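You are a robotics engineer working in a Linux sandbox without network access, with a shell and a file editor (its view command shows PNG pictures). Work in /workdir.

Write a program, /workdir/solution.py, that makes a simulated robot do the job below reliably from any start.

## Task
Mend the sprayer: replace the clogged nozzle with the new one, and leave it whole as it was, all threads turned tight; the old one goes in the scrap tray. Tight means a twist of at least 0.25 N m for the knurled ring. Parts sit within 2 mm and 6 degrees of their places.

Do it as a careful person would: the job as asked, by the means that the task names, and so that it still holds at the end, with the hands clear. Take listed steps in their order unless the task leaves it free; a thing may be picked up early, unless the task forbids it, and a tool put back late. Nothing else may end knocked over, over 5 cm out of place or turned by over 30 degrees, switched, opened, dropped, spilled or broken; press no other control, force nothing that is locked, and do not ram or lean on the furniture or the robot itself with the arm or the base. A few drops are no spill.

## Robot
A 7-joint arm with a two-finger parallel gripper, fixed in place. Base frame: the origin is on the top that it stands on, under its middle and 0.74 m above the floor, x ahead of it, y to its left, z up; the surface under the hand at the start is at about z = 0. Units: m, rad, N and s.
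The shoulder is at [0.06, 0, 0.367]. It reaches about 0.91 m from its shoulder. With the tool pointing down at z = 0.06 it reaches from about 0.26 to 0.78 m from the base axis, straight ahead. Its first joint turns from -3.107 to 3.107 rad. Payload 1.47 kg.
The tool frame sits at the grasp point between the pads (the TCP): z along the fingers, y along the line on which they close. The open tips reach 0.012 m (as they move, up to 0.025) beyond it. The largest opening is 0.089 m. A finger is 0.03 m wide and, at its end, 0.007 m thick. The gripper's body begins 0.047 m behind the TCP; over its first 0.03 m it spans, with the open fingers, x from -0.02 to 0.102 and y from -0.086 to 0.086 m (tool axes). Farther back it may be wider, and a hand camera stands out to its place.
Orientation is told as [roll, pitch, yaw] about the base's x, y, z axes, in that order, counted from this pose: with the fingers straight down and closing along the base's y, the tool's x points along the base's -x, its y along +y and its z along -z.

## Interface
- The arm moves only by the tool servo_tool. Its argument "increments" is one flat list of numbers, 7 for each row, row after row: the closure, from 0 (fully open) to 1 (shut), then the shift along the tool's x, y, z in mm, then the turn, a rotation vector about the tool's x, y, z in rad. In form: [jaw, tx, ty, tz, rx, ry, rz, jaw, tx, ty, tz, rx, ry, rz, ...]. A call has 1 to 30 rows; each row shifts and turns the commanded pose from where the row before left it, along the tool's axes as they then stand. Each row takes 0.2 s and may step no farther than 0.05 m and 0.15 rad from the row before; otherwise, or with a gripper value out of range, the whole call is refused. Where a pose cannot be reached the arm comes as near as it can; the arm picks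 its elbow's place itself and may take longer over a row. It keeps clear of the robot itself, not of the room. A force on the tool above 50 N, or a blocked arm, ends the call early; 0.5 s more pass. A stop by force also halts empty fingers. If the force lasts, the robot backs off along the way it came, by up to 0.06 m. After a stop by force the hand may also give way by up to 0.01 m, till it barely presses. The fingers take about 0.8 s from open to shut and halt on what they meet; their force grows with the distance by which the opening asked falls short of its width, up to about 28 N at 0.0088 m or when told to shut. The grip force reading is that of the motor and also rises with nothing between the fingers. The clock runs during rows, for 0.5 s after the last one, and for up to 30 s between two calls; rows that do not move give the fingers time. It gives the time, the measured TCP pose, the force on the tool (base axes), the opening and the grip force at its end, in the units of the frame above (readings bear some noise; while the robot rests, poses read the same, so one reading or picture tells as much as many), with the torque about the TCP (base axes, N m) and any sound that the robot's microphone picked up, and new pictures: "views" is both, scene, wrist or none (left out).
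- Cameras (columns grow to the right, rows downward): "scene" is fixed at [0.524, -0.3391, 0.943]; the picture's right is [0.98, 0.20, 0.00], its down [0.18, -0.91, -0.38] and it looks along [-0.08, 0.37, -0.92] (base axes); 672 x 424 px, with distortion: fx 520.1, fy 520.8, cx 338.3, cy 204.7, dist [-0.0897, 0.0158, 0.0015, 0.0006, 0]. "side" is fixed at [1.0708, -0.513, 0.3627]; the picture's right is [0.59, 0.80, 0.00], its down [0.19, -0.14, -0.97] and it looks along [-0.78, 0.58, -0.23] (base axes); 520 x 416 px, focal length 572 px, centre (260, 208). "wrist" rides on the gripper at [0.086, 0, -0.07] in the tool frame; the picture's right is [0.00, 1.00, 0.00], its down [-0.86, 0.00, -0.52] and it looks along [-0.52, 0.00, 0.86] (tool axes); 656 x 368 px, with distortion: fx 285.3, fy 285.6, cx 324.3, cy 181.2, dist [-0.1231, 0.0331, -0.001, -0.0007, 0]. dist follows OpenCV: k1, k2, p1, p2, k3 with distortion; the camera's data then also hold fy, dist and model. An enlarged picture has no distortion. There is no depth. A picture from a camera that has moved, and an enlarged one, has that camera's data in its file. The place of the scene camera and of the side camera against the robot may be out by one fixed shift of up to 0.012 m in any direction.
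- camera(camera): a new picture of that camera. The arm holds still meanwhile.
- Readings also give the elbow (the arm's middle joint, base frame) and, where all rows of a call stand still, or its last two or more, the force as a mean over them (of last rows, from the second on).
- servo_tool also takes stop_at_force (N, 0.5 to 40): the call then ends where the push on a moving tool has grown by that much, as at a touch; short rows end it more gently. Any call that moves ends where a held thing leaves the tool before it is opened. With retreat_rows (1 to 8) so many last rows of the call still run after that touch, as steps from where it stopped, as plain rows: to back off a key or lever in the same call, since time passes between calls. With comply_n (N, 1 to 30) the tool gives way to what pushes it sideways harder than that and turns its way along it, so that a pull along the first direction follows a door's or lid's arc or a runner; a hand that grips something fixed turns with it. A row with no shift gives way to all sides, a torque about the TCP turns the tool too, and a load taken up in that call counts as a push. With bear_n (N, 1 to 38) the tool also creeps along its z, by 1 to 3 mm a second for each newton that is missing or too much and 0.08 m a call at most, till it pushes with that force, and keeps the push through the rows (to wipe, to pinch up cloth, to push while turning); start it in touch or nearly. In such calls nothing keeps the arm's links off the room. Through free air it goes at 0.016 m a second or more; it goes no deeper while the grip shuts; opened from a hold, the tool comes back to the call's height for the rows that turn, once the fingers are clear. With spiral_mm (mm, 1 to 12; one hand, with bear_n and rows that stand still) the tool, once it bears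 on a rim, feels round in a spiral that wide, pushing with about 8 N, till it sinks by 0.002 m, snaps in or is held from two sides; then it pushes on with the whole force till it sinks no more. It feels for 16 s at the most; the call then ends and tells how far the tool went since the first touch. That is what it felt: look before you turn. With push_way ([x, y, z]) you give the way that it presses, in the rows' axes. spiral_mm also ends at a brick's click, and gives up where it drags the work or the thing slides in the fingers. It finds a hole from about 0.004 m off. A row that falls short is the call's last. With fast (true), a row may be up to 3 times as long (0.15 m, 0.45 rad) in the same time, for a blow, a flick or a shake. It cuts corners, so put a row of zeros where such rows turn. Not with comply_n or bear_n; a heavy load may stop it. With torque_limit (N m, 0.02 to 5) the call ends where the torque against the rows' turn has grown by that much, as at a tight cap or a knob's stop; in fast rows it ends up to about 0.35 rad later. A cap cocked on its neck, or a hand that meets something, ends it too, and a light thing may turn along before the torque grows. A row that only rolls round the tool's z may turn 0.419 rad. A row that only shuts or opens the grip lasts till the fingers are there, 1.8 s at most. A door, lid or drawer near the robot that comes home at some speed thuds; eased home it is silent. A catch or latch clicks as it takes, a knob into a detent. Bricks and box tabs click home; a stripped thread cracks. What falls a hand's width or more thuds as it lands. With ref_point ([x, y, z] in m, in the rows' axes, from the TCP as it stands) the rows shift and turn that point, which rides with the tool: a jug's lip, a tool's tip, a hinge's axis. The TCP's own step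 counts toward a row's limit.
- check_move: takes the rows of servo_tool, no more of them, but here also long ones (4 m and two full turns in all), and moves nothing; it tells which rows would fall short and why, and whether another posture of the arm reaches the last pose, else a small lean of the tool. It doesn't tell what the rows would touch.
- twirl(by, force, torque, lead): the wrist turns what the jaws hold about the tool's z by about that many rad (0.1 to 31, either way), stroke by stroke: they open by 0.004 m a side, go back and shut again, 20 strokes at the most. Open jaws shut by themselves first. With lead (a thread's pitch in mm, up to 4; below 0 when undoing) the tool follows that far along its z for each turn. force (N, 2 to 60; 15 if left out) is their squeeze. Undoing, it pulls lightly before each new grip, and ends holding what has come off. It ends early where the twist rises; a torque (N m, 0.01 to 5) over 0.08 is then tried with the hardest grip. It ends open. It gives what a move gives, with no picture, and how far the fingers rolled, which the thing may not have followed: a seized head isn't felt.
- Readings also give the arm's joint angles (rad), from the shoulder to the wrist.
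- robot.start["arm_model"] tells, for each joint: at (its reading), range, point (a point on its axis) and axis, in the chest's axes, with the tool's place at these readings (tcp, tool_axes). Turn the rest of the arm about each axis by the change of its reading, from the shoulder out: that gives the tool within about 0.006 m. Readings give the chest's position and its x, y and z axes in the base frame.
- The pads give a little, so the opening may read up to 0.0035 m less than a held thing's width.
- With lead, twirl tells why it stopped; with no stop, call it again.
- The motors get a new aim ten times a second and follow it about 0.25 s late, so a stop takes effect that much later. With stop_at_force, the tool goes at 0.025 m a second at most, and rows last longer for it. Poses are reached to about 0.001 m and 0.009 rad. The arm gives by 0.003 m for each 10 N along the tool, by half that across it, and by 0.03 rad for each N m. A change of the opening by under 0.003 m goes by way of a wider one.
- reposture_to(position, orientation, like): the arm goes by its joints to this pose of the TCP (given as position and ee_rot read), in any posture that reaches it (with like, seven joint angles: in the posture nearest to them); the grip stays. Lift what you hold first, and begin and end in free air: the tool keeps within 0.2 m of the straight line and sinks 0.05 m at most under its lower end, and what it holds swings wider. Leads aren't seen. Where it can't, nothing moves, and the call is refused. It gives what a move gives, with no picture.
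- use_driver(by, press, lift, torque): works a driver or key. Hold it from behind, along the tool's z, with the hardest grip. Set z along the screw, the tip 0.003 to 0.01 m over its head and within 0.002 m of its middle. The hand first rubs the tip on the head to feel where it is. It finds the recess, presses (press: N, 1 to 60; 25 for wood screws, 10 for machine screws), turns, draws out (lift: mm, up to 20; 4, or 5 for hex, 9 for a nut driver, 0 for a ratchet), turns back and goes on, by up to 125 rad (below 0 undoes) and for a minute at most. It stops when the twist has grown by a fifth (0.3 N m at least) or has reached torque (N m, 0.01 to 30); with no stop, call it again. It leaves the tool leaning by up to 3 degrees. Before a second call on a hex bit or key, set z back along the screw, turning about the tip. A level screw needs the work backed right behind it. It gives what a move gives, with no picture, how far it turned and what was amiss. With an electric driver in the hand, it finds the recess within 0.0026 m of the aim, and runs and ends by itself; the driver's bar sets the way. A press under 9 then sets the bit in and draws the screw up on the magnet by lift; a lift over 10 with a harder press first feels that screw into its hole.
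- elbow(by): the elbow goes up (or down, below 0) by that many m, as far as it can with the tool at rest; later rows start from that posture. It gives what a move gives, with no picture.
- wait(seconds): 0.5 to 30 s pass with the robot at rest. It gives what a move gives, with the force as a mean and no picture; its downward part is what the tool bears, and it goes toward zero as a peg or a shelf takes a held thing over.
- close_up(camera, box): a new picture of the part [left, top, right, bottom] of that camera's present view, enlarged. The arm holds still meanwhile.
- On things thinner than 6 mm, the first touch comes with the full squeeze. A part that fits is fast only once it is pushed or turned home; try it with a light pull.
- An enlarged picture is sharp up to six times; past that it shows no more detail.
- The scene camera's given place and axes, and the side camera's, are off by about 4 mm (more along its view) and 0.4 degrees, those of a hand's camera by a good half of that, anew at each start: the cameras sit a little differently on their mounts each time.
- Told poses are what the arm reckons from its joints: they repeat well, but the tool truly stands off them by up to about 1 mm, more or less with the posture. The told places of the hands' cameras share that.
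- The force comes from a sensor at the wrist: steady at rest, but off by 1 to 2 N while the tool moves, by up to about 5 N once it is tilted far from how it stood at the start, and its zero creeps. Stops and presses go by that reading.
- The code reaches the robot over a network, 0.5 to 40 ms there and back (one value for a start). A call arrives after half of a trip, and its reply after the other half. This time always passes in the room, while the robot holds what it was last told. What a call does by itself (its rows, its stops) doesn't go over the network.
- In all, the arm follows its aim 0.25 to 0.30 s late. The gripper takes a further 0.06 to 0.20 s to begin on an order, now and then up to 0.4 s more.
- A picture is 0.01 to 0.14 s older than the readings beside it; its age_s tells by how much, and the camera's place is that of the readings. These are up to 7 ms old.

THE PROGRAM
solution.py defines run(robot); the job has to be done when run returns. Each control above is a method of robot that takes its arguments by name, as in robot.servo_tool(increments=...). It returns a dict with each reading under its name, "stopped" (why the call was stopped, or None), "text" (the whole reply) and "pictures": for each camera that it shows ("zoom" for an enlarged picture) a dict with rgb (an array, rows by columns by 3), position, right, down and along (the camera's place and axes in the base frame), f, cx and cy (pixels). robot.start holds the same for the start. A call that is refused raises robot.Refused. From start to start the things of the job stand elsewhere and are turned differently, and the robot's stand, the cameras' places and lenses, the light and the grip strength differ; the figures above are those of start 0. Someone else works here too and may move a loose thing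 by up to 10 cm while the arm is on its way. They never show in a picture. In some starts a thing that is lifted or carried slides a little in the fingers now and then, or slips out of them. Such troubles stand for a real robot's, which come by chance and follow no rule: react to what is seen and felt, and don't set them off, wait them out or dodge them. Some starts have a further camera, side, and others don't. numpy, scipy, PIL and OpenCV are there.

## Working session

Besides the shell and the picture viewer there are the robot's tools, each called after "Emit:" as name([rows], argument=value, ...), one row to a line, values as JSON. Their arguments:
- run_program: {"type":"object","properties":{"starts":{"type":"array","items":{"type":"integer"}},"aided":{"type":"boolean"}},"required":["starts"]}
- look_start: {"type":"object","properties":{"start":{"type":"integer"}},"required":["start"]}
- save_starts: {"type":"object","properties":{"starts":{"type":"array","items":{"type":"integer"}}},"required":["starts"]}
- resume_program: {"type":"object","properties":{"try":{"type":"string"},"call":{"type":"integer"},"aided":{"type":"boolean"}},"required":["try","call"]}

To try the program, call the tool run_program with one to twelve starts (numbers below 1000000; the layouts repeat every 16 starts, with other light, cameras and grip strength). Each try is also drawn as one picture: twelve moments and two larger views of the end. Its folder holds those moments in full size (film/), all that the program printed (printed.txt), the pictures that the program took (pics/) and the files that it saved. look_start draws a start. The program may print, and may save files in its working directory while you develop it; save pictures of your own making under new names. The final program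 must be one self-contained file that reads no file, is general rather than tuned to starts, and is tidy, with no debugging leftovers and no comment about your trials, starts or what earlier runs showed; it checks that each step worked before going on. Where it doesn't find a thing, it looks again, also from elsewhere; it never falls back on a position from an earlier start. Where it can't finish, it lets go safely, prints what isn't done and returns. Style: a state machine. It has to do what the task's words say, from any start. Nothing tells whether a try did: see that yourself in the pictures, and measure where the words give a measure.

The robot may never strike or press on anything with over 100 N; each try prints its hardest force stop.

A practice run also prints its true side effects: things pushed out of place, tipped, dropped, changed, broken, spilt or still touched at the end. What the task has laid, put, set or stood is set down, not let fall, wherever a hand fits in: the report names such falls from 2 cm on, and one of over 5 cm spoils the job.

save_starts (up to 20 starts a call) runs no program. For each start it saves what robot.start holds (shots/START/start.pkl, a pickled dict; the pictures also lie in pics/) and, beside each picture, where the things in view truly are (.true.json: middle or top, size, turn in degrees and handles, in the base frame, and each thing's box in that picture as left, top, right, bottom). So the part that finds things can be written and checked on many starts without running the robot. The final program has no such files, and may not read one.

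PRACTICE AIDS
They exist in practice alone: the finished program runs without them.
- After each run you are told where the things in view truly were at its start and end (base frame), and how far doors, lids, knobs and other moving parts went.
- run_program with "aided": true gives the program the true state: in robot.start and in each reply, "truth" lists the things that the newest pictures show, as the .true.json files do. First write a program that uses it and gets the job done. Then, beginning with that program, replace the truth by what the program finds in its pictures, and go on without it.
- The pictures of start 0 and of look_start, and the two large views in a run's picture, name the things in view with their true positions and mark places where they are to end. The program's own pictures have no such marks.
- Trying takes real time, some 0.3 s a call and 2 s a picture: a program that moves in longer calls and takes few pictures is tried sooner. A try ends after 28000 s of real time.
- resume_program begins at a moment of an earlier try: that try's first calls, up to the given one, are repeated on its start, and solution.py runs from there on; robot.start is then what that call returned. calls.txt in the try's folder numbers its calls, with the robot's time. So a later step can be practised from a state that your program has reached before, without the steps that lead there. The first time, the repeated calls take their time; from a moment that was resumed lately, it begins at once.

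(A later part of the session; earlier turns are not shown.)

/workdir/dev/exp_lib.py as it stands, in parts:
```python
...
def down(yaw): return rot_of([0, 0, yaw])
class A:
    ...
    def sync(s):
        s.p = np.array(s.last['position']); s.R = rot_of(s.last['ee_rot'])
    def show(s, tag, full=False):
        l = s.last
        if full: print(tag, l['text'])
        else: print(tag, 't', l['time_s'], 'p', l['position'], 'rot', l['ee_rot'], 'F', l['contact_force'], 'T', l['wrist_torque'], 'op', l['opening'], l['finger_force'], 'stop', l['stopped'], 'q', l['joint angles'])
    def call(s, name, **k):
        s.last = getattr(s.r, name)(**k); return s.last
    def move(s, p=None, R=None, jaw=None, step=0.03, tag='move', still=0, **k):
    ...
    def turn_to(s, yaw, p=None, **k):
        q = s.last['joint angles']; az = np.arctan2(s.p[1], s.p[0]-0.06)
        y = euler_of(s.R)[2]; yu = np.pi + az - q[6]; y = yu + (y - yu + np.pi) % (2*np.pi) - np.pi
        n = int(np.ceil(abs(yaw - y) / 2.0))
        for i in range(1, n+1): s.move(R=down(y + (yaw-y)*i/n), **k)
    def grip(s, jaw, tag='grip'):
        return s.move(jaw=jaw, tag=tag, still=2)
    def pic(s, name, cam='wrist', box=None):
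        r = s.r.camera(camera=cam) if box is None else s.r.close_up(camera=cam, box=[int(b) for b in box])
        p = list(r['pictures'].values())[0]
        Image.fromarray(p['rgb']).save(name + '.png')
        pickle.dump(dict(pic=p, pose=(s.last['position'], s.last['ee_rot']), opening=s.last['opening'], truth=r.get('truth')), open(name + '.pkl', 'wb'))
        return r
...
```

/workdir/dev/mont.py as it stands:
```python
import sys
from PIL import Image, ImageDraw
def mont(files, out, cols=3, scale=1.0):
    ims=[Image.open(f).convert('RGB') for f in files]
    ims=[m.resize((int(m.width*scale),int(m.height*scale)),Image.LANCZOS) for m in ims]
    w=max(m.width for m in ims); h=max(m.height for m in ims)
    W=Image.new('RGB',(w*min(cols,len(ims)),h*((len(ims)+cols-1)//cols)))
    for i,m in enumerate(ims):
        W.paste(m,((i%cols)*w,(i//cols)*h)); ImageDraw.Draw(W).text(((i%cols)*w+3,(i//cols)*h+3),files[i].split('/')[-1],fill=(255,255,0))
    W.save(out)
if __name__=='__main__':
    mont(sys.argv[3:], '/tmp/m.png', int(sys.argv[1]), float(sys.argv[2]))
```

Emit:
resume_program(try="004_start0", call=16, aided=true)

```text
start 0: the program ran to its end; ended at 204 s after 66 calls; force stops 0; side effects: gun clogged is still touched; picture: runs/005_start0/film.png
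truly, at the start (base frame, m): new nozzle middle [0.487, -0.02, 0.021], turned -143.0 degrees; air cap middle [0.325, 0.025, 0.127], turned 0.0 degrees; knurled ring middle [0.325, 0.025, 0.106], turned 0.0 degrees; scrap tray top [0.605, -0.015, 0.004], turned 0.0 degrees
truly, at the end (base frame, m): new nozzle middle [0.487, -0.02, 0.021], turned -143.0 degrees; baffle ring middle [0.5, -0.119, 0.005], turned 5.0 degrees; air cap middle [0.43, -0.12, 0.013], turned 4.0 degrees; knurled ring middle [0.36, -0.12, 0.016], turned -176.0 degrees; clogged nozzle middle [0.325, 0.025, 0.153], turned 0.0 degrees; scrap tray top [0.605, -0.015, 0.004], turned 0.0 degrees; nozzle block middle [0.47, 0.08, 0.009], turned 0.0 degrees; leaflet middle [0.365, 0.285, 0.133], turned -6.0 degrees; scrap tray middle [0.605, -0.015, 0.014], turned 0.0 degrees
 t 188.6 p [0.3237, 0.0249, 0.1787] rot [0.003, 0.002, -3.14] F [-0.3, 0.0, -0.4] T [-0.01, -0.03, 0.01] op 0.0527 0.1 stop None q [0.442, -0.471, -0.414, 2.937, -0.307, 0.663, 0.314]
move t 190.1 p [0.3243, 0.0247, 0.1307] rot [0.002, -0.002, -3.14] F [-0.4, 0.1, -0.1] T [-0.02, -0.06, 0.01] op 0.0359 0.1 stop None q [0.478, -0.239, -0.463, 2.964, -0.274, 0.407, 0.279]
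grip t 191.6 p [0.3242, 0.0247, 0.1306] rot [0.002, -0.002, -3.14] F [-0.5, 0.2, 0.0] T [-0.05, -0.06, 0.01] op 0.0141 27.7 stop None q [0.478, -0.237, -0.463, 2.964, -0.274, 0.405, 0.278]
move t 193.1 p [0.3238, 0.0247, 0.1319] rot [0.002, -0.002, -3.14] F [0.0, 0.4, -0.1] T [-0.01, -0.02, 0.0] op 0.0141 27.7 stop None q [0.475, -0.248, -0.461, 2.964, -0.276, 0.415, 0.279]
move t 194.4 p [0.3247, 0.0249, 0.1344] rot [0.002, -0.002, -3.14] F [-0.4, -0.1, -0.8] T [0.02, -0.01, 0.01] op 0.0141 28.1 stop None q [0.473, -0.258, -0.457, 2.962, -0.278, 0.428, 0.283]
move t 195.7 p [0.3245, 0.0249, 0.1361] rot [0.002, -0.002, -3.14] F [-0.6, 0.0, -0.6] T [0.01, -0.05, 0.01] op 0.0141 27.8 stop None q [0.471, -0.267, -0.454, 2.962, -0.281, 0.438, 0.284]
move t 197.0 p [0.3243, 0.0249, 0.1384] rot [0.002, -0.002, -3.14] F [-0.4, 0.0, -0.4] T [-0.01, -0.05, 0.01] op 0.0141 28.1 stop None q [0.468, -0.279, -0.452, 2.96, -0.283, 0.45, 0.286]
move t 198.4 p [0.3243, 0.0247, 0.1406] rot [0.002, -0.002, -3.14] F [-0.4, -0.1, -0.3] T [0.01, -0.05, 0.01] op 0.0141 28.1 stop None q [0.464, -0.291, -0.449, 2.96, -0.286, 0.463, 0.288]
move t 199.7 p [0.3244, 0.0249, 0.1425] rot [0.002, -0.002, -3.14] F [-0.3, 0.0, -0.6] T [-0.02, -0.03, 0.0] op 0.0141 27.3 stop None q [0.463, -0.3, -0.447, 2.96, -0.288, 0.471, 0.29]
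move t 201.0 p [0.3241, 0.0248, 0.1446] rot [0.002, -0.002, -3.14] F [-0.3, 0.3, -0.5] T [-0.05, -0.03, 0.0] op 0.0141 27.7 stop None q [0.459, -0.311, -0.443, 2.96, -0.29, 0.483, 0.291]
move t 202.3 p [0.3241, 0.0247, 0.1464] rot [0.002, -0.002, -3.14] F [-0.3, 0.2, -0.5] T [-0.04, -0.03, 0.0] op 0.0141 28.0 stop None q [0.457, -0.321, -0.442, 2.958, -0.291, 0.494, 0.293]
move t 204.1 p [0.3244, 0.025, 0.1761] rot [0.002, 0.0, -3.14] F [-0.1, 0.0, -0.6] T [-0.02, -0.02, 0.01] op 0.0141 27.8 stop None q [0.436, -0.456, -0.408, 2.936, -0.295, 0.649, 0.302]
    [('new nozzle', [0.487, -0.02, 0.021], -143.0, 0), ('baffle ring', [0.5, -0.119, 0.005], 5.0, 0), ('air cap', [0.43, -0.12, 0.013], 4.0, 0), ('knurled ring', [0.36, -0.12, 0.016], -176.0, 0), ('clogged nozzle', [0.325, 0.025, 0.153], 0.0, 0)]
```

```bash
cd /workdir/runs/005_start0; sed 's/ q \[.*//' printed.txt | grep -E "grip|force|stop [^N]" | cut -c1-200 | head -24;  python3 ../../dev/mont.py 3 0.75 ring_held_z.png ring_tab_z.png cap_z.png cap_held_z.png cap_tab_z.png baf_z.png baf_held_z.png baf_tab_z.png old_z.png old_held_z.png; cp /tmp/m.png /tmp/m2.png;  python3 ../../dev/mont.py 4 0.75 cap_side.png cap_g_side.png cap_held_side.png baf_g_side.png baf_held_side.png old_side.png old_g_side.png old_held_side.png
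```

```text
move t 147.8 p [0.3608, -0.1199, 0.035] rot [0.002, -0.002, 3.142] F [-0.3, -0.3, 0.0] T [-0.03, -0.05, 0.0] op 0.0447 27.5 stop stopped in row 7: the force on the tool changed by as much as was asked
grip t 149.3 p [0.3602, -0.12, 0.0349] rot [0.002, -0.002, 3.142] F [-0.2, -0.1, -0.2] T [0.01, -0.02, 0.01] op 0.0712 0.1 stop None
grip t 156.2 p [0.3247, 0.0246, 0.1438] rot [0.0, 0.0, 3.142] F [-0.4, 0.3, 4.0] T [0.06, -0.09, 0.0] op 0.0248 28.1 stop None
move t 164.7 p [0.4301, -0.1206, 0.0299] rot [0.002, -0.003, 3.142] F [0.0, 0.2, 0.3] T [-0.03, -0.02, 0.0] op 0.0248 27.9 stop stopped in row 9: the force on the tool changed by as much as was asked;
grip t 166.2 p [0.4296, -0.1195, 0.0298] rot [0.002, -0.003, 3.142] F [-0.3, -0.2, -0.4] T [0.02, -0.04, 0.0] op 0.0527 0.1 stop None
grip t 173.6 p [0.3238, 0.0253, 0.1281] rot [0.001, -0.003, 3.14] F [-0.5, 0.4, 0.2] T [-0.07, -0.05, 0.01] op 0.03 27.9 stop None
move t 182.2 p [0.4998, -0.1188, 0.0251] rot [0.001, -0.005, 3.142] F [-0.4, 0.1, 0.4] T [0.03, 0.0, 0.01] op 0.03 28.1 stop stopped in row 7: the force on the tool changed by as much as was asked; th
grip t 183.8 p [0.4998, -0.1188, 0.0251] rot [0.001, -0.005, 3.142] F [-0.1, -0.1, -0.2] T [0.01, -0.01, 0.01] op 0.0527 0.0 stop None
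grip t 191.6 p [0.3242, 0.0247, 0.1306] rot [0.002, -0.002, -3.14] F [-0.5, 0.2, 0.0] T [-0.05, -0.06, 0.01] op 0.0141 27.7 stop None
```

View /tmp/m2.png

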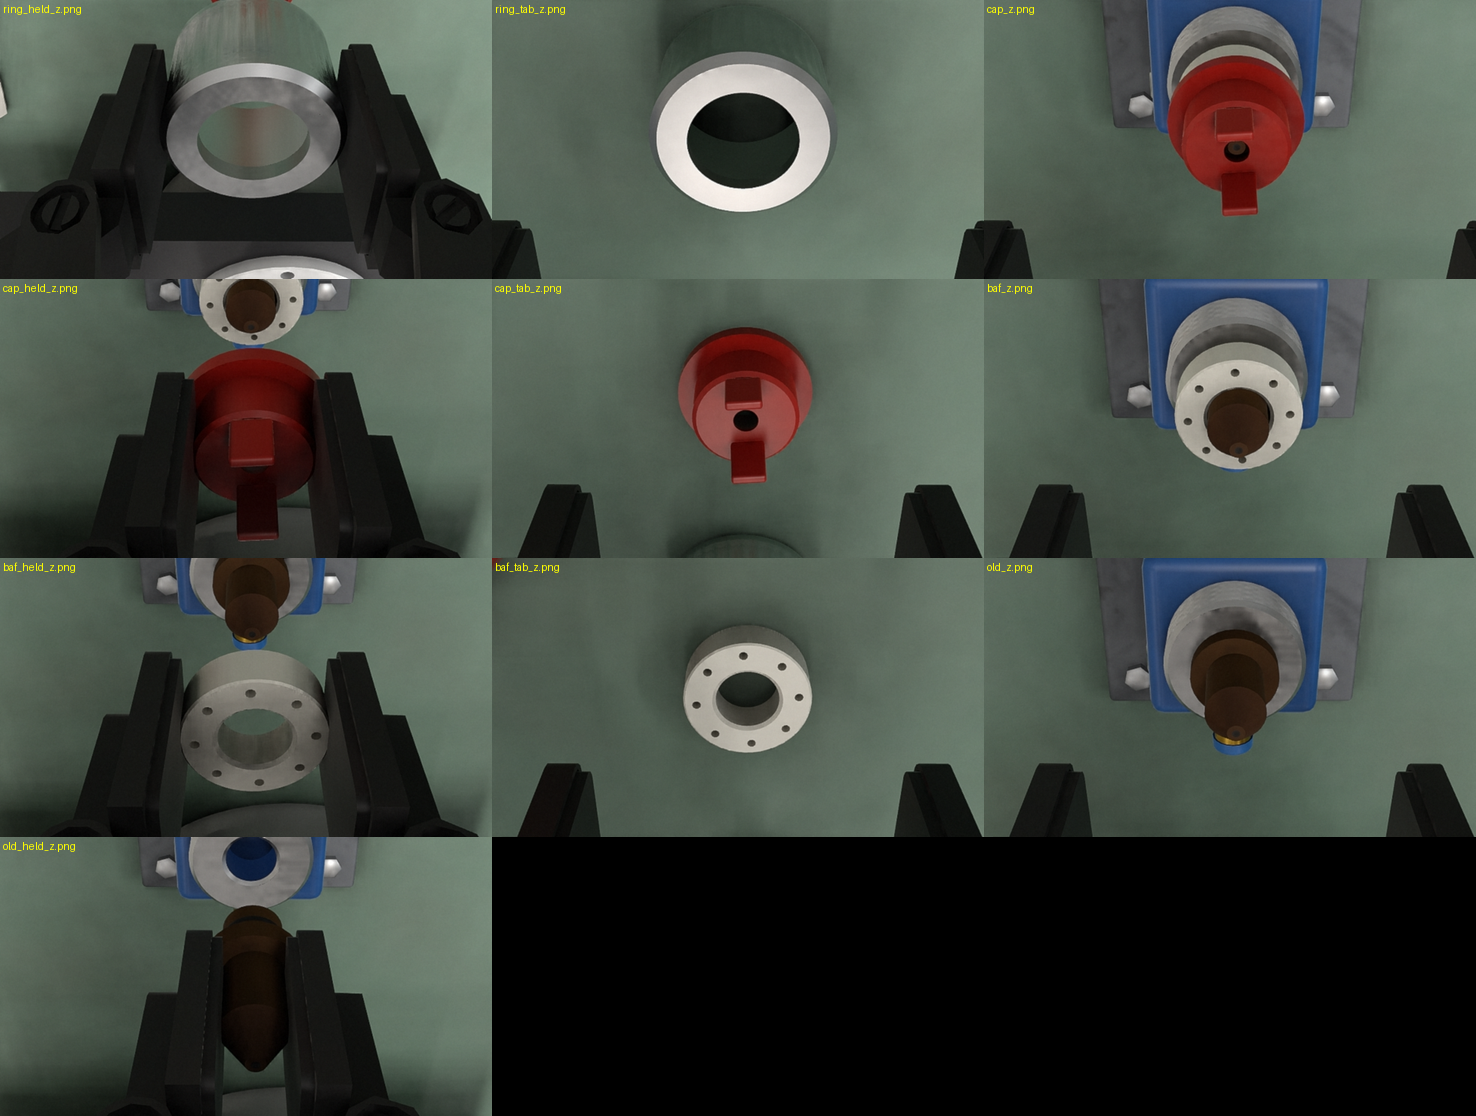

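View /tmp/m.png

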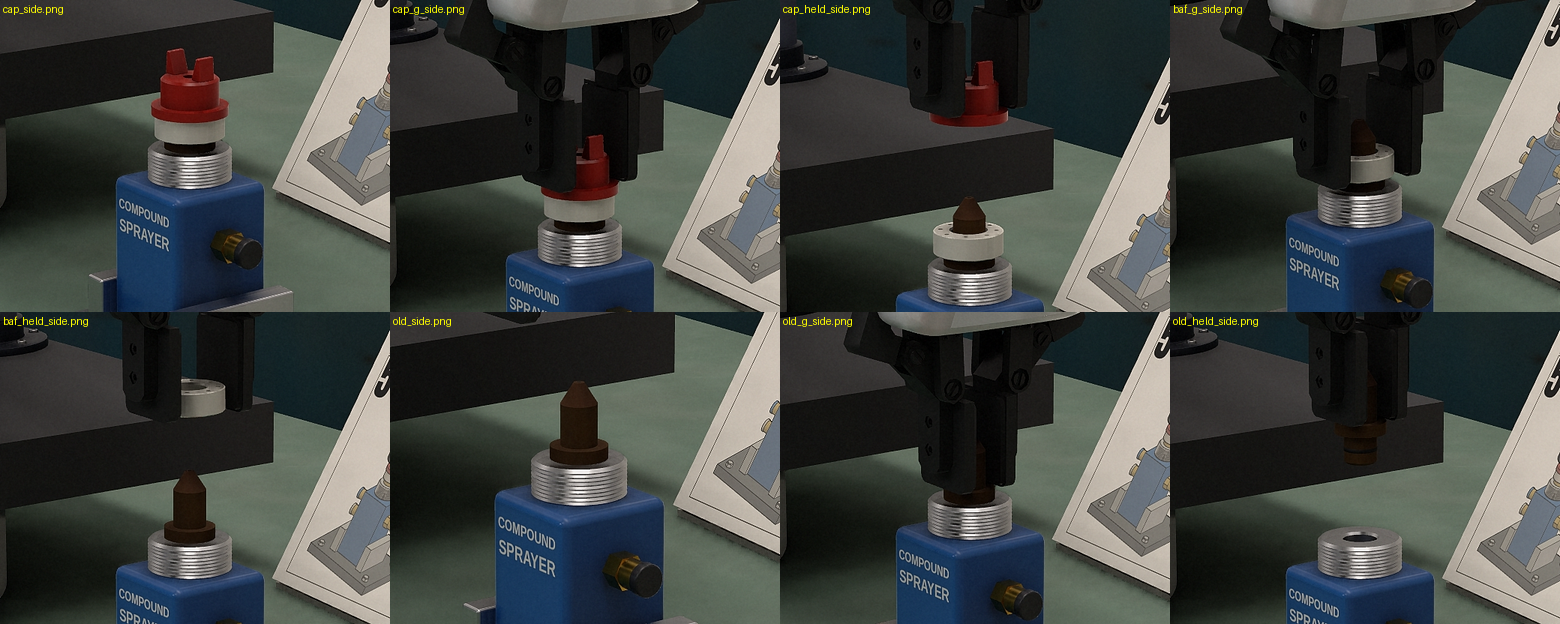

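```bash
cd /workdir; sed -n '/stopped in row/p' runs/005_start0/printed.txt | sed 's/ q \[.*//; s/.*stop stop/stop/' ; tail -3 runs/005_start0/calls.txt
cat > dev/e3.py <<'EOF'
def tr(a):
    r = a.r.camera(camera='side')
    print('   ', [(t['name'], t['centre'], t['yaw'], t['tilt']) for t in r['truth'] if t['name'] not in ('scrap tray','leaflet','nozzle block')])
Z = [224,125,424,237]
def fine(a, p, R=None):
    for i in range(3):
        a.sync(); a.move(p, R if R is not None else down(np.pi), tag='fine')
def run(robot):
    a = A(robot, 1)
    for i in range(4): a.move(tag='zero')
    a.move([0.605, -0.015, 0.18], down(np.pi)); a.move([0.605, -0.015, 0.06]); a.move([0.605, -0.015, 0.03], step=0.003, stop_at_force=3)
    a.grip(0.6); a.move(a.p + [0, 0, 0.07]); a.pic('tray_z', box=[174,100,474,270]); tr(a)
    a.move([0.487, -0.02, 0.10]); a.pic('new_z', box=Z)
    a.move([0.487, -0.02, 0.046], step=0.02); fine(a, [0.487, -0.02, 0.046]); a.grip(1)
    a.move(a.p + [0, 0, 0.13]); a.pic('new_held_z', box=[224,160,424,290])
    a.move([0.325, 0.025, 0.16]); fine(a, [0.325, 0.025, 0.152]); a.pic('new_over_z', box=[224,150,424,290])
    for off in [(0.0015, 0), (0.001, 0), (0.0005, 0), (0, 0.001), (0, 0)]:
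        a.sync(); a.move([0.325+off[0], 0.025+off[1], 0.15], down(np.pi)); 
        a.sync(); a.move([0.325+off[0], 0.025+off[1], 0.128], down(np.pi), step=0.002, stop_at_force=4, tag='ins%s' % (off,))
        tr(a)
    a.grip(0.6); a.move(a.p + [0, 0, 0.05]); a.pic('new_in_z', box=Z)
    # baffle
    a.move([0.5, -0.119, 0.18]); a.move([0.5, -0.119, 0.026], jaw=0.4); fine(a, [0.5, -0.119, 0.026]); a.grip(1); a.move(a.p + [0, 0, 0.15])
    a.move([0.325, 0.025, 0.17]); fine(a, [0.325, 0.025, 0.155]); a.pic('baf_over_z', box=[224,150,424,290])
    a.move([0.325, 0.025, 0.125], step=0.002, stop_at_force=4, tag='ins'); a.grip(0.45); a.move(a.p + [0, 0, 0.05]); a.pic('baf_in_z', box=Z); tr(a)
    a.move([0.43, -0.12, 0.18]); a.move([0.43, -0.12, 0.031], jaw=0.4); fine(a, [0.43, -0.12, 0.031]); a.grip(1); a.move(a.p + [0, 0, 0.15])
    a.move([0.325, 0.025, 0.17]); fine(a, [0.325, 0.025, 0.165]); a.pic('cap_over_z', box=[224,150,424,290])
    a.move([0.325, 0.025, 0.14], step=0.002, stop_at_force=4, tag='ins'); a.grip(0.45); a.move(a.p + [0, 0, 0.05]); a.pic('cap_in_z', box=Z); tr(a)
    a.move([0.36, -0.12, 0.19]); a.move([0.36, -0.12, 0.035], jaw=0.2); fine(a, [0.36, -0.12, 0.035]); a.grip(1); a.move(a.p + [0, 0, 0.16])
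    a.move([0.325, 0.025, 0.19]); fine(a, [0.325, 0.025, 0.18]); a.pic('ring_over_z', box=[204,150,444,340])
    a.move([0.325, 0.025, 0.125], step=0.002, stop_at_force=4, tag='ins'); tr(a)
    for i in range(5):
        a.call('twirl', by=31.0, force=20, lead=1.5, torque=0.35); print(a.last['text'].split('chest axes')[1], a.last['stopped']); a.show('tw')
        tr(a)
        if a.last['stopped']: break
    a.sync(); a.jaw = 0.2; a.move(a.p + [0, 0, 0.06]); a.turn_to(np.pi); a.pic('end_z', box=Z)
EOF
cat dev/exp_lib.py dev/e3.py > solution.py
```

```text
stopped in row 7: the force on the tool changed by as much as was asked; the commanded pose now lies on the row's line, as far along as the tool got
stopped in row 9: the force on the tool changed by as much as was asked; the commanded pose now lies on the row's line, as far along as the tool got
stopped in row 7: the force on the tool changed by as much as was asked; the commanded pose now lies on the row's line, as far along as the tool got
80 204.1 s close_up
81 204.2 s close_up
82 204.4 s camera
```

Emit:
resume_program(try="005_start0", call=66, aided=true)

```text
start 0: the program ran to its end; ended at 376 s after 99 calls; force stops 0; side effects: none; picture: runs/006_start0/film.png
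truly, at the start (base frame, m): new nozzle middle [0.487, -0.02, 0.021], turned -143.0 degrees; air cap middle [0.325, 0.025, 0.127], turned 0.0 degrees; knurled ring middle [0.325, 0.025, 0.106], turned 0.0 degrees; scrap tray top [0.605, -0.015, 0.004], turned 0.0 degrees
truly, at the end (base frame, m): new nozzle middle [0.525, 0.057, 0.01], turned -16.0 degrees; air cap middle [0.326, 0.025, 0.127], turned -7.0 degrees; knurled ring middle [0.325, 0.025, 0.106], turned 5.0 degrees; clogged nozzle middle [0.325, 0.025, 0.107], turned -2.0 degrees; scrap tray top [0.609, -0.018, 0.004], turned 1.0 degrees; nozzle block middle [0.469, 0.081, 0.009], turned 1.0 degrees; leaflet middle [0.365, 0.285, 0.133], turned -6.0 degrees; scrap tray middle [0.609, -0.018, 0.014], turned 1.0 degrees
.0, -0.05, 0.01] op 0.0447 27.3 stop None q [0.552, -0.492, -0.543, 2.925, -0.393, 0.686, 0.375]
fine t 276.2 p [0.3249, 0.025, 0.1802] rot [-0.001, 0.0, 3.14] F [-0.6, -0.1, -1.0] T [0.01, -0.08, 0.01] op 0.0447 27.5 stop None q [0.552, -0.492, -0.543, 2.925, -0.393, 0.686, 0.375]
ins t 282.0 p [0.3249, 0.0249, 0.1311] rot [0.0, -0.002, -3.135] F [-0.5, -0.3, 0.6] T [0.02, 0.0, -0.02] op 0.0447 27.0 stop stopped in row 26: the force on the tool changed by as much as was asked; the commanded pose now lies on the row's line, as far along as the tool got q [0.599, -0.253, -0.606, 2.957, -0.358, 0.421, 0.328]
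    [('new nozzle', [0.525, 0.057, 0.01], -16.0, 104), ('baffle ring', [0.325, 0.025, 0.109], 6.0, 0), ('air cap', [0.326, 0.025, 0.127], 5.0, 0), ('knurled ring', [0.325, 0.025, 0.112], -175.0, 0)]
: [[1.0, 0.0, 0.0], [0.0, 1.0, 0.0], [0.0, 0.0, 1.0]]
stops so far: 1
fingers rolled: 18.326
strokes: 7 None
tw t 345.8 p [0.3252, 0.0249, 0.126] rot [0.009, -0.002, 0.524] F [-0.3, 0.1, 0.0] T [-0.03, -0.04, 0.01] op 0.0672 0.1 stop None q [-0.199, -0.201, 0.346, 2.964, 0.211, 0.377, 2.56]
    [('new nozzle', [0.525, 0.057, 0.01], -16.0, 104), ('baffle ring', [0.325, 0.025, 0.109], 6.0, 0), ('air cap', [0.326, 0.025, 0.127], 5.0, 0), ('knurled ring', [0.325, 0.025, 0.107], -145.0, 0)]
: [[1.0, 0.0, 0.0], [0.0, 1.0, 0.0], [0.0, 0.0, 1.0]]
stops so far: 1
fingers rolled: 2.793
strokes: 3
stopped: the twist at the wrist rose to the torque asked for the twist at the wrist rose to the torque asked for
tw t 371.1 p [0.3253, 0.025, 0.1248] rot [0.003, -0.007, 0.918] F [-0.7, 0.4, -0.2] T [-0.07, -0.1, 0.01] op 0.0672 0.1 stop the twist at the wrist rose to the torque asked for q [-0.182, -0.197, 0.325, 2.967, 0.194, 0.367, 2.182]
    [('new nozzle', [0.525, 0.057, 0.01], -16.0, 104), ('baffle ring', [0.325, 0.025, 0.109], -5.0, 0), ('air cap', [0.326, 0.025, 0.127], -7.0, 0), ('knurled ring', [0.325, 0.025, 0.106], 5.0, 0)]
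move t 372.1 p [0.3251, 0.0251, 0.1849] rot [0.002, -0.007, 0.918] F [-0.7, -0.2, -0.4] T [0.03, -0.09, 0.01] op 0.0712 0.1 stop None q [-0.154, -0.475, 0.29, 2.932, 0.222, 0.675, 2.155]
move t 374.2 p [0.3253, 0.025, 0.1849] rot [0.003, 0.002, 2.03] F [-0.5, -0.3, 0.0] T [0.06, -0.06, 0.0] op 0.0712 0.0 stop None q [0.026, -0.456, 0.082, 2.93, 0.054, 0.67, 1.169]
move t 376.3 p [0.3251, 0.025, 0.1844] rot [0.002, 0.0, -3.142] F [-0.2, 0.0, 0.1] T [-0.01, -0.02, 0.0] op 0.0712 0.1 stop None q [0.209, -0.459, -0.136, 2.932, -0.101, 0.668, 0.168]
```

```bash
cd /workdir/runs/006_start0; sed 's/ q \[.*//; s/stop None//; s/: the force on.*//' printed.txt | cut -c1-170 | head -30; sed -n 64,68p calls.txt
```

```text
zero t 190.0 p [0.3239, 0.0249, 0.1791] rot [0.004, 0.0, -3.14] F [-0.5, 0.0, -0.2] T [-0.01, -0.06, 0.0] op 0.0 19.8 
zero t 190.7 p [0.3239, 0.0249, 0.1791] rot [0.004, 0.0, -3.14] F [-0.5, -0.2, -0.3] T [0.03, -0.06, 0.0] op 0.0 20.0 
zero t 191.4 p [0.3239, 0.0249, 0.1791] rot [0.004, 0.0, -3.14] F [-0.6, -0.1, -0.2] T [0.01, -0.09, 0.0] op 0.0 19.7 
zero t 192.2 p [0.3239, 0.0249, 0.1791] rot [0.004, 0.0, -3.14] F [-0.6, -0.2, -0.2] T [0.02, -0.08, 0.0] op 0.0 19.9 
move t 194.7 p [0.6056, -0.0147, 0.1799] rot [-0.005, -0.005, -3.14] F [-0.2, 0.0, 0.0] T [-0.02, -0.03, 0.01] op 0.0 20.2 
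move t 196.0 p [0.6056, -0.0148, 0.0599] rot [-0.005, -0.004, -3.142] F [-0.7, 0.1, 0.0] T [-0.03, -0.11, 0.01] op 0.0 19.8 
move t 198.5 p [0.6047, -0.0147, 0.03] rot [-0.005, -0.004, -3.142] F [-0.2, -0.4, -0.3] T [0.05, -0.01, 0.0] op 0.0 20.0 
grip t 200.2 p [0.6046, -0.0146, 0.0299] rot [-0.005, -0.004, -3.142] F [-0.1, -0.3, -0.2] T [0.03, 0.0, 0.0] op 0.0359 0.0 
move t 201.5 p [0.6047, -0.0153, 0.0999] rot [-0.005, -0.004, -3.14] F [-0.3, 0.0, 0.0] T [0.0, -0.03, 0.01] op 0.0359 0.1 
    [('new nozzle', [0.487, -0.02, 0.021], -143.0, 0), ('baffle ring', [0.5, -0.119, 0.005], 5.0, 0), ('air cap', [0.43, -0.12, 0.013], 4.0, 0), ('knurled ring', [0.36, -
move t 203.0 p [0.487, -0.0201, 0.1002] rot [-0.007, -0.002, -3.14] F [-0.2, 0.1, -0.1] T [-0.02, -0.04, 0.01] op 0.0359 0.0 
move t 204.3 p [0.4868, -0.0201, 0.046] rot [-0.005, -0.005, -3.14] F [0.2, 0.6, -0.2] T [-0.08, 0.04, 0.01] op 0.0359 0.0 
fine t 205.0 p [0.4867, -0.0199, 0.0461] rot [0.004, -0.002, -3.141] F [-0.4, 0.1, -0.2] T [-0.02, -0.06, 0.01] op 0.0359 0.1 
fine t 205.7 p [0.4869, -0.02, 0.0462] rot [0.002, 0.007, -3.142] F [-0.2, 0.1, -0.1] T [-0.02, -0.02, 0.0] op 0.0359 0.1 
fine t 206.5 p [0.4868, -0.02, 0.046] rot [-0.005, -0.005, -3.14] F [-0.1, 0.0, -0.1] T [-0.02, 0.0, 0.01] op 0.0359 0.1 
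grip t 208.0 p [0.4868, -0.02, 0.046] rot [-0.005, -0.005, -3.14] F [-0.2, 0.0, -0.2] T [0.02, -0.02, 0.02] op 0.0141 27.8 
move t 209.5 p [0.4873, -0.0204, 0.1755] rot [-0.005, -0.005, -3.14] F [0.2, 0.0, -0.8] T [0.0, 0.04, 0.0] op 0.0141 27.2 
move t 211.4 p [0.3306, 0.0245, 0.1632] rot [-0.005, 0.014, -3.141] F [7.0, -2.1, 2.6] T [-0.05, -0.27, 0.02] op 0.0137 27.8 
fine t 212.1 p [0.3308, 0.0263, 0.1602] rot [0.0, 0.014, 3.138] F [11.4, -1.0, 15.4] T [0.01, -0.38, 0.03] op 0.0137 27.4 
fine t 212.8 p [0.3316, 0.0257, 0.158] rot [-0.007, 0.028, 3.138] F [18.1, 0.5, 23.4] T [0.05, -0.56, 0.03] op 0.0137 27.9 
fine t 213.6 p [0.3319, 0.0254, 0.1573] rot [-0.001, 0.016, -3.14] F [24.9, 1.0, 29.2] T [0.02, -0.78, 0.02] op 0.0137 27.6 
move t 214.9 p [0.3328, 0.0252, 0.1554] rot [-0.002, 0.012, -3.14] F [2.1, 0.1, -0.5] T [0.05, -0.09, 0.02] op 0.0137 29.0 stop stopped in row 1: the arm was blocked; the
ins(0.0015, 0) t 216.6 p [0.3337, 0.0251, 0.1511] rot [-0.002, 0.012, -3.141] F [2.8, 0.4, -0.3] T [-0.04, -0.15, 0.0] op 0.0137 28.1 stop stopped in row 6
    [('new nozzle', [0.339, 0.025, 0.128], -144.0, 14), ('baffle ring', [0.5, -0.119, 0.005], 5.0, 0), ('air cap', [0.43, -0.12, 0.013], 4.0, 0), ('knurled ring', [0.36, 
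move t 217.3 p [0.3319, 0.0248, 0.1537] rot [0.0, 0.021, 3.142] F [12.7, 1.0, 0.0] T [-0.04, -0.45, 0.01] op 0.0137 28.1 
ins(0.001, 0) t 218.2 p [0.3322, 0.0254, 0.1539] rot [0.0, 0.024, 3.138] F [3.0, 0.3, -0.5] T [-0.03, -0.13, 0.01] op 0.0137 28.2 stop stopped in row 2
    [('new nozzle', [0.337, 0.025, 0.13], -144.0, 15), ('baffle ring', [0.5, -0.119, 0.005], 5.0, 0), ('air cap', [0.43, -0.12, 0.013], 4.0, 0), ('knurled ring', [0.36, -
move t 219.0 p [0.3317, 0.025, 0.1544] rot [-0.003, 0.019, -3.137] F [11.1, 0.7, 2.7] T [0.04, -0.39, 0.0] op 0.0137 28.1 
ins(0.0005, 0) t 220.3 p [0.3328, 0.025, 0.1524] rot [-0.003, 0.021, -3.14] F [2.9, 0.0, -0.8] T [0.01, -0.12, 0.02] op 0.0137 27.7 stop stopped in row 4
    [('new nozzle', [0.338, 0.025, 0.129], -144.0, 15), ('baffle ring', [0.5, -0.119, 0.005], 5.0, 0), ('air cap', [0.43, -0.12, 0.013], 4.0, 0), ('knurled ring', [0.36, 
64 186.5 s servo_tool
65 188.6 s servo_tool
66 188.6 s close_up
67 190.0 s servo_tool
68 190.7 s servo_tool
```

Emit:
resume_program(try="005_start0", call=82, aided=true)

```text
start 0: the program ran to its end; ended at 400 s after 98 calls; force stops 0; side effects: none; picture: runs/007_start0/film.png
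truly, at the start (base frame, m): new nozzle middle [0.487, -0.02, 0.021], turned -143.0 degrees; air cap middle [0.325, 0.025, 0.127], turned 0.0 degrees; knurled ring middle [0.325, 0.025, 0.106], turned 0.0 degrees; scrap tray top [0.605, -0.015, 0.004], turned 0.0 degrees
truly, at the end (base frame, m): new nozzle middle [0.325, 0.025, 0.107], turned -148.0 degrees; air cap middle [0.326, 0.025, 0.127], turned 4.0 degrees; knurled ring middle [0.325, 0.025, 0.106], turned -18.0 degrees; clogged nozzle middle [0.607, -0.015, 0.025], turned 0.0 degrees; scrap tray top [0.605, -0.015, 0.004], turned 0.0 degrees; nozzle block middle [0.47, 0.08, 0.009], turned 0.0 degrees; leaflet middle [0.365, 0.285, 0.133], turned -6.0 degrees; scrap tray middle [0.605, -0.015, 0.014], turned 0.0 degrees
 [0.002, 0.0, -3.138] F [-0.6, -0.1, -0.6] T [0.02, -0.08, 0.01] op 0.0447 28.2 stop None q [0.531, -0.487, -0.518, 2.929, -0.38, 0.681, 0.361]
fine t 293.1 p [0.3245, 0.0251, 0.1803] rot [0.002, 0.002, -3.138] F [-0.6, 0.1, -1.0] T [-0.03, -0.07, 0.01] op 0.0447 27.9 stop None q [0.531, -0.49, -0.517, 2.929, -0.38, 0.684, 0.361]
ins t 298.9 p [0.3249, 0.0247, 0.132] rot [0.002, 0.0, -3.138] F [-0.2, 0.7, 0.5] T [-0.04, -0.02, 0.01] op 0.0447 27.6 stop stopped in row 26: the force on the tool changed by as much as was asked; the commanded pose now lies on the row's line, as far along as the tool got q [0.572, -0.255, -0.574, 2.958, -0.347, 0.421, 0.326]
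    [('new nozzle', [0.325, 0.025, 0.107], -148.0, 0), ('baffle ring', [0.325, 0.025, 0.109], 5.0, 0), ('air cap', [0.326, 0.025, 0.127], 4.0, 0), ('knurled ring', [0.325, 0.025, 0.112], -175.0, 0), ('clogged nozzle', [0.607, -0.015, 0.025], 0.0, 0)]
: [[1.0, 0.0, 0.0], [0.0, 1.0, 0.0], [0.0, 0.0, 1.0]]
fingers rolled: 18.326
strokes: 7 None
tw t 363.2 p [0.3247, 0.025, 0.1283] rot [-0.012, 0.007, 0.522] F [-0.6, -0.2, -0.2] T [0.02, -0.08, 0.01] op 0.0672 0.1 stop None q [-0.26, -0.22, 0.428, 2.965, 0.206, 0.387, 2.587]
    [('new nozzle', [0.325, 0.025, 0.107], -148.0, 0), ('baffle ring', [0.325, 0.025, 0.109], 5.0, 0), ('air cap', [0.326, 0.025, 0.127], 4.0, 0), ('knurled ring', [0.325, 0.025, 0.107], -142.0, 0), ('clogged nozzle', [0.607, -0.015, 0.025], 0.0, 0)]
: [[1.0, 0.0, 0.0], [0.0, 1.0, 0.0], [0.0, 0.0, 1.0]]
fingers rolled: 3.962
strokes: 4
stopped: the twist at the wrist rose to the torque asked for the twist at the wrist rose to the torque asked for
tw t 398.2 p [0.3254, 0.0253, 0.1265] rot [0.005, -0.004, -2.637] F [-0.3, 0.2, -0.3] T [-0.04, -0.03, 0.01] op 0.0664 0.1 stop the twist at the wrist rose to the torque asked for q [0.164, -0.195, -0.08, 2.967, -0.063, 0.372, -0.361]
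    [('new nozzle', [0.325, 0.025, 0.107], -148.0, 0), ('baffle ring', [0.325, 0.025, 0.109], 5.0, 0), ('air cap', [0.326, 0.025, 0.127], 4.0, 0), ('knurled ring', [0.325, 0.025, 0.106], -18.0, 0), ('clogged nozzle', [0.607, -0.015, 0.025], 0.0, 0)]
move t 399.1 p [0.3247, 0.0253, 0.1862] rot [0.007, -0.002, -2.637] F [-0.3, -0.3, -0.3] T [0.03, -0.03, 0.01] op 0.0716 0.0 stop None q [0.159, -0.464, -0.072, 2.934, -0.063, 0.672, -0.36]
move t 400.4 p [0.325, 0.0255, 0.1862] rot [0.005, -0.002, 3.138] F [-0.1, 0.1, -0.3] T [-0.02, -0.02, 0.0] op 0.0716 0.0 stop None q [0.072, -0.459, 0.031, 2.929, 0.014, 0.675, 0.093]
```

```bash
cd /workdir/runs/007_start0; sed 's/ q \[.*//; s/stop None//; s/: the force on.*//' printed.txt | grep -E "^ins|^    " | cut -c1-200 | head -30; python3 ../../dev/mont.py 4 0.6 tray_z.png new_z.png new_held_z.png new_over_z.png new_in_z.png baf_over_z.png baf_in_z.png cap_over_z.png cap_in_z.png ring_over_z.png end_z.png
```

```text
    [('new nozzle', [0.487, -0.02, 0.021], -143.0, 0), ('baffle ring', [0.5, -0.119, 0.005], 5.0, 0), ('air cap', [0.43, -0.12, 0.013], 4.0, 0), ('knurled ring', [0.36, -0.12, 0.016], -176.0, 0), ('cl
ins(0.0015, 0) t 230.3 p [0.3268, 0.0246, 0.1447] rot [0.004, -0.001, -3.141] F [-0.7, 0.0, 0.6] T [0.01, -0.05, 0.01] op 0.0141 28.1 stop stopped in row 5
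    [('new nozzle', [0.328, 0.025, 0.12], -143.0, 1), ('baffle ring', [0.5, -0.119, 0.005], 5.0, 0), ('air cap', [0.43, -0.12, 0.013], 4.0, 0), ('knurled ring', [0.36, -0.12, 0.016], -176.0, 0), ('clo
ins(0.001, 0) t 232.6 p [0.3259, 0.0248, 0.1437] rot [-0.005, -0.003, -3.141] F [-0.5, 0.1, 0.3] T [-0.01, -0.01, 0.01] op 0.0141 27.4 stop stopped in row 5
    [('new nozzle', [0.327, 0.025, 0.119], -143.0, 1), ('baffle ring', [0.5, -0.119, 0.005], 5.0, 0), ('air cap', [0.43, -0.12, 0.013], 4.0, 0), ('knurled ring', [0.36, -0.12, 0.016], -176.0, 0), ('cl
ins(0.0005, 0) t 235.0 p [0.3247, 0.0253, 0.1432] rot [0.002, 0.007, -3.142] F [-1.1, -0.2, 0.4] T [0.02, -0.07, 0.01] op 0.0141 28.0 stop stopped in row 6
    [('new nozzle', [0.326, 0.025, 0.118], -143.0, 1), ('baffle ring', [0.5, -0.119, 0.005], 5.0, 0), ('air cap', [0.43, -0.12, 0.013], 4.0, 0), ('knurled ring', [0.36, -0.12, 0.016], -176.0, 0), ('cl
ins(0, 0.001) t 237.4 p [0.3253, 0.0258, 0.1435] rot [-0.005, -0.004, -3.142] F [-0.6, 0.0, 0.6] T [-0.09, -0.01, 0.01] op 0.0141 28.0 stop stopped in row 5
    [('new nozzle', [0.326, 0.026, 0.119], -143.0, 0), ('baffle ring', [0.5, -0.119, 0.005], 5.0, 0), ('air cap', [0.43, -0.12, 0.013], 4.0, 0), ('knurled ring', [0.36, -0.12, 0.016], -176.0, 0), ('cl
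ins(0, 0) t 239.8 p [0.3253, 0.0249, 0.143] rot [0.003, -0.003, -3.142] F [-0.9, 0.2, 0.2] T [-0.04, -0.03, 0.01] op 0.0141 27.5 stop stopped in row 6
    [('new nozzle', [0.326, 0.025, 0.119], -143.0, 1), ('baffle ring', [0.5, -0.119, 0.005], 5.0, 0), ('air cap', [0.43, -0.12, 0.013], 4.0, 0), ('knurled ring', [0.36, -0.12, 0.016], -176.0, 0), ('cl
ins t 259.4 p [0.325, 0.0245, 0.1303] rot [-0.005, 0.005, 3.14] F [-0.8, 0.0, 0.4] T [0.02, -0.11, 0.01] op 0.0296 28.3 stop stopped in row 14
    [('new nozzle', [0.325, 0.025, 0.107], -148.0, 0), ('baffle ring', [0.324, 0.025, 0.109], 5.0, 0), ('air cap', [0.43, -0.12, 0.013], 4.0, 0), ('knurled ring', [0.36, -0.12, 0.016], -176.0, 0), ('c
ins t 277.7 p [0.3247, 0.0248, 0.1454] rot [-0.005, 0.005, 3.14] F [-0.7, -0.2, 0.9] T [0.02, -0.02, 0.02] op 0.0248 27.5 stop stopped in row 12
    [('new nozzle', [0.325, 0.025, 0.107], -148.0, 0), ('baffle ring', [0.325, 0.025, 0.109], 5.0, 0), ('air cap', [0.326, 0.025, 0.127], 4.0, 0), ('knurled ring', [0.36, -0.12, 0.016], -176.0, 0), ('
ins t 298.9 p [0.3249, 0.0247, 0.132] rot [0.002, 0.0, -3.138] F [-0.2, 0.7, 0.5] T [-0.04, -0.02, 0.01] op 0.0447 27.6 stop stopped in row 26
    [('new nozzle', [0.325, 0.025, 0.107], -148.0, 0), ('baffle ring', [0.325, 0.025, 0.109], 5.0, 0), ('air cap', [0.326, 0.025, 0.127], 4.0, 0), ('knurled ring', [0.325, 0.025, 0.112], -175.0, 0), (
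    [('new nozzle', [0.325, 0.025, 0.107], -148.0, 0), ('baffle ring', [0.325, 0.025, 0.109], 5.0, 0), ('air cap', [0.326, 0.025, 0.127], 4.0, 0), ('knurled ring', [0.325, 0.025, 0.107], -142.0, 0), (
    [('new nozzle', [0.325, 0.025, 0.107], -148.0, 0), ('baffle ring', [0.325, 0.025, 0.109], 5.0, 0), ('air cap', [0.326, 0.025, 0.127], 4.0, 0), ('knurled ring', [0.325, 0.025, 0.106], -18.0, 0), ('
```

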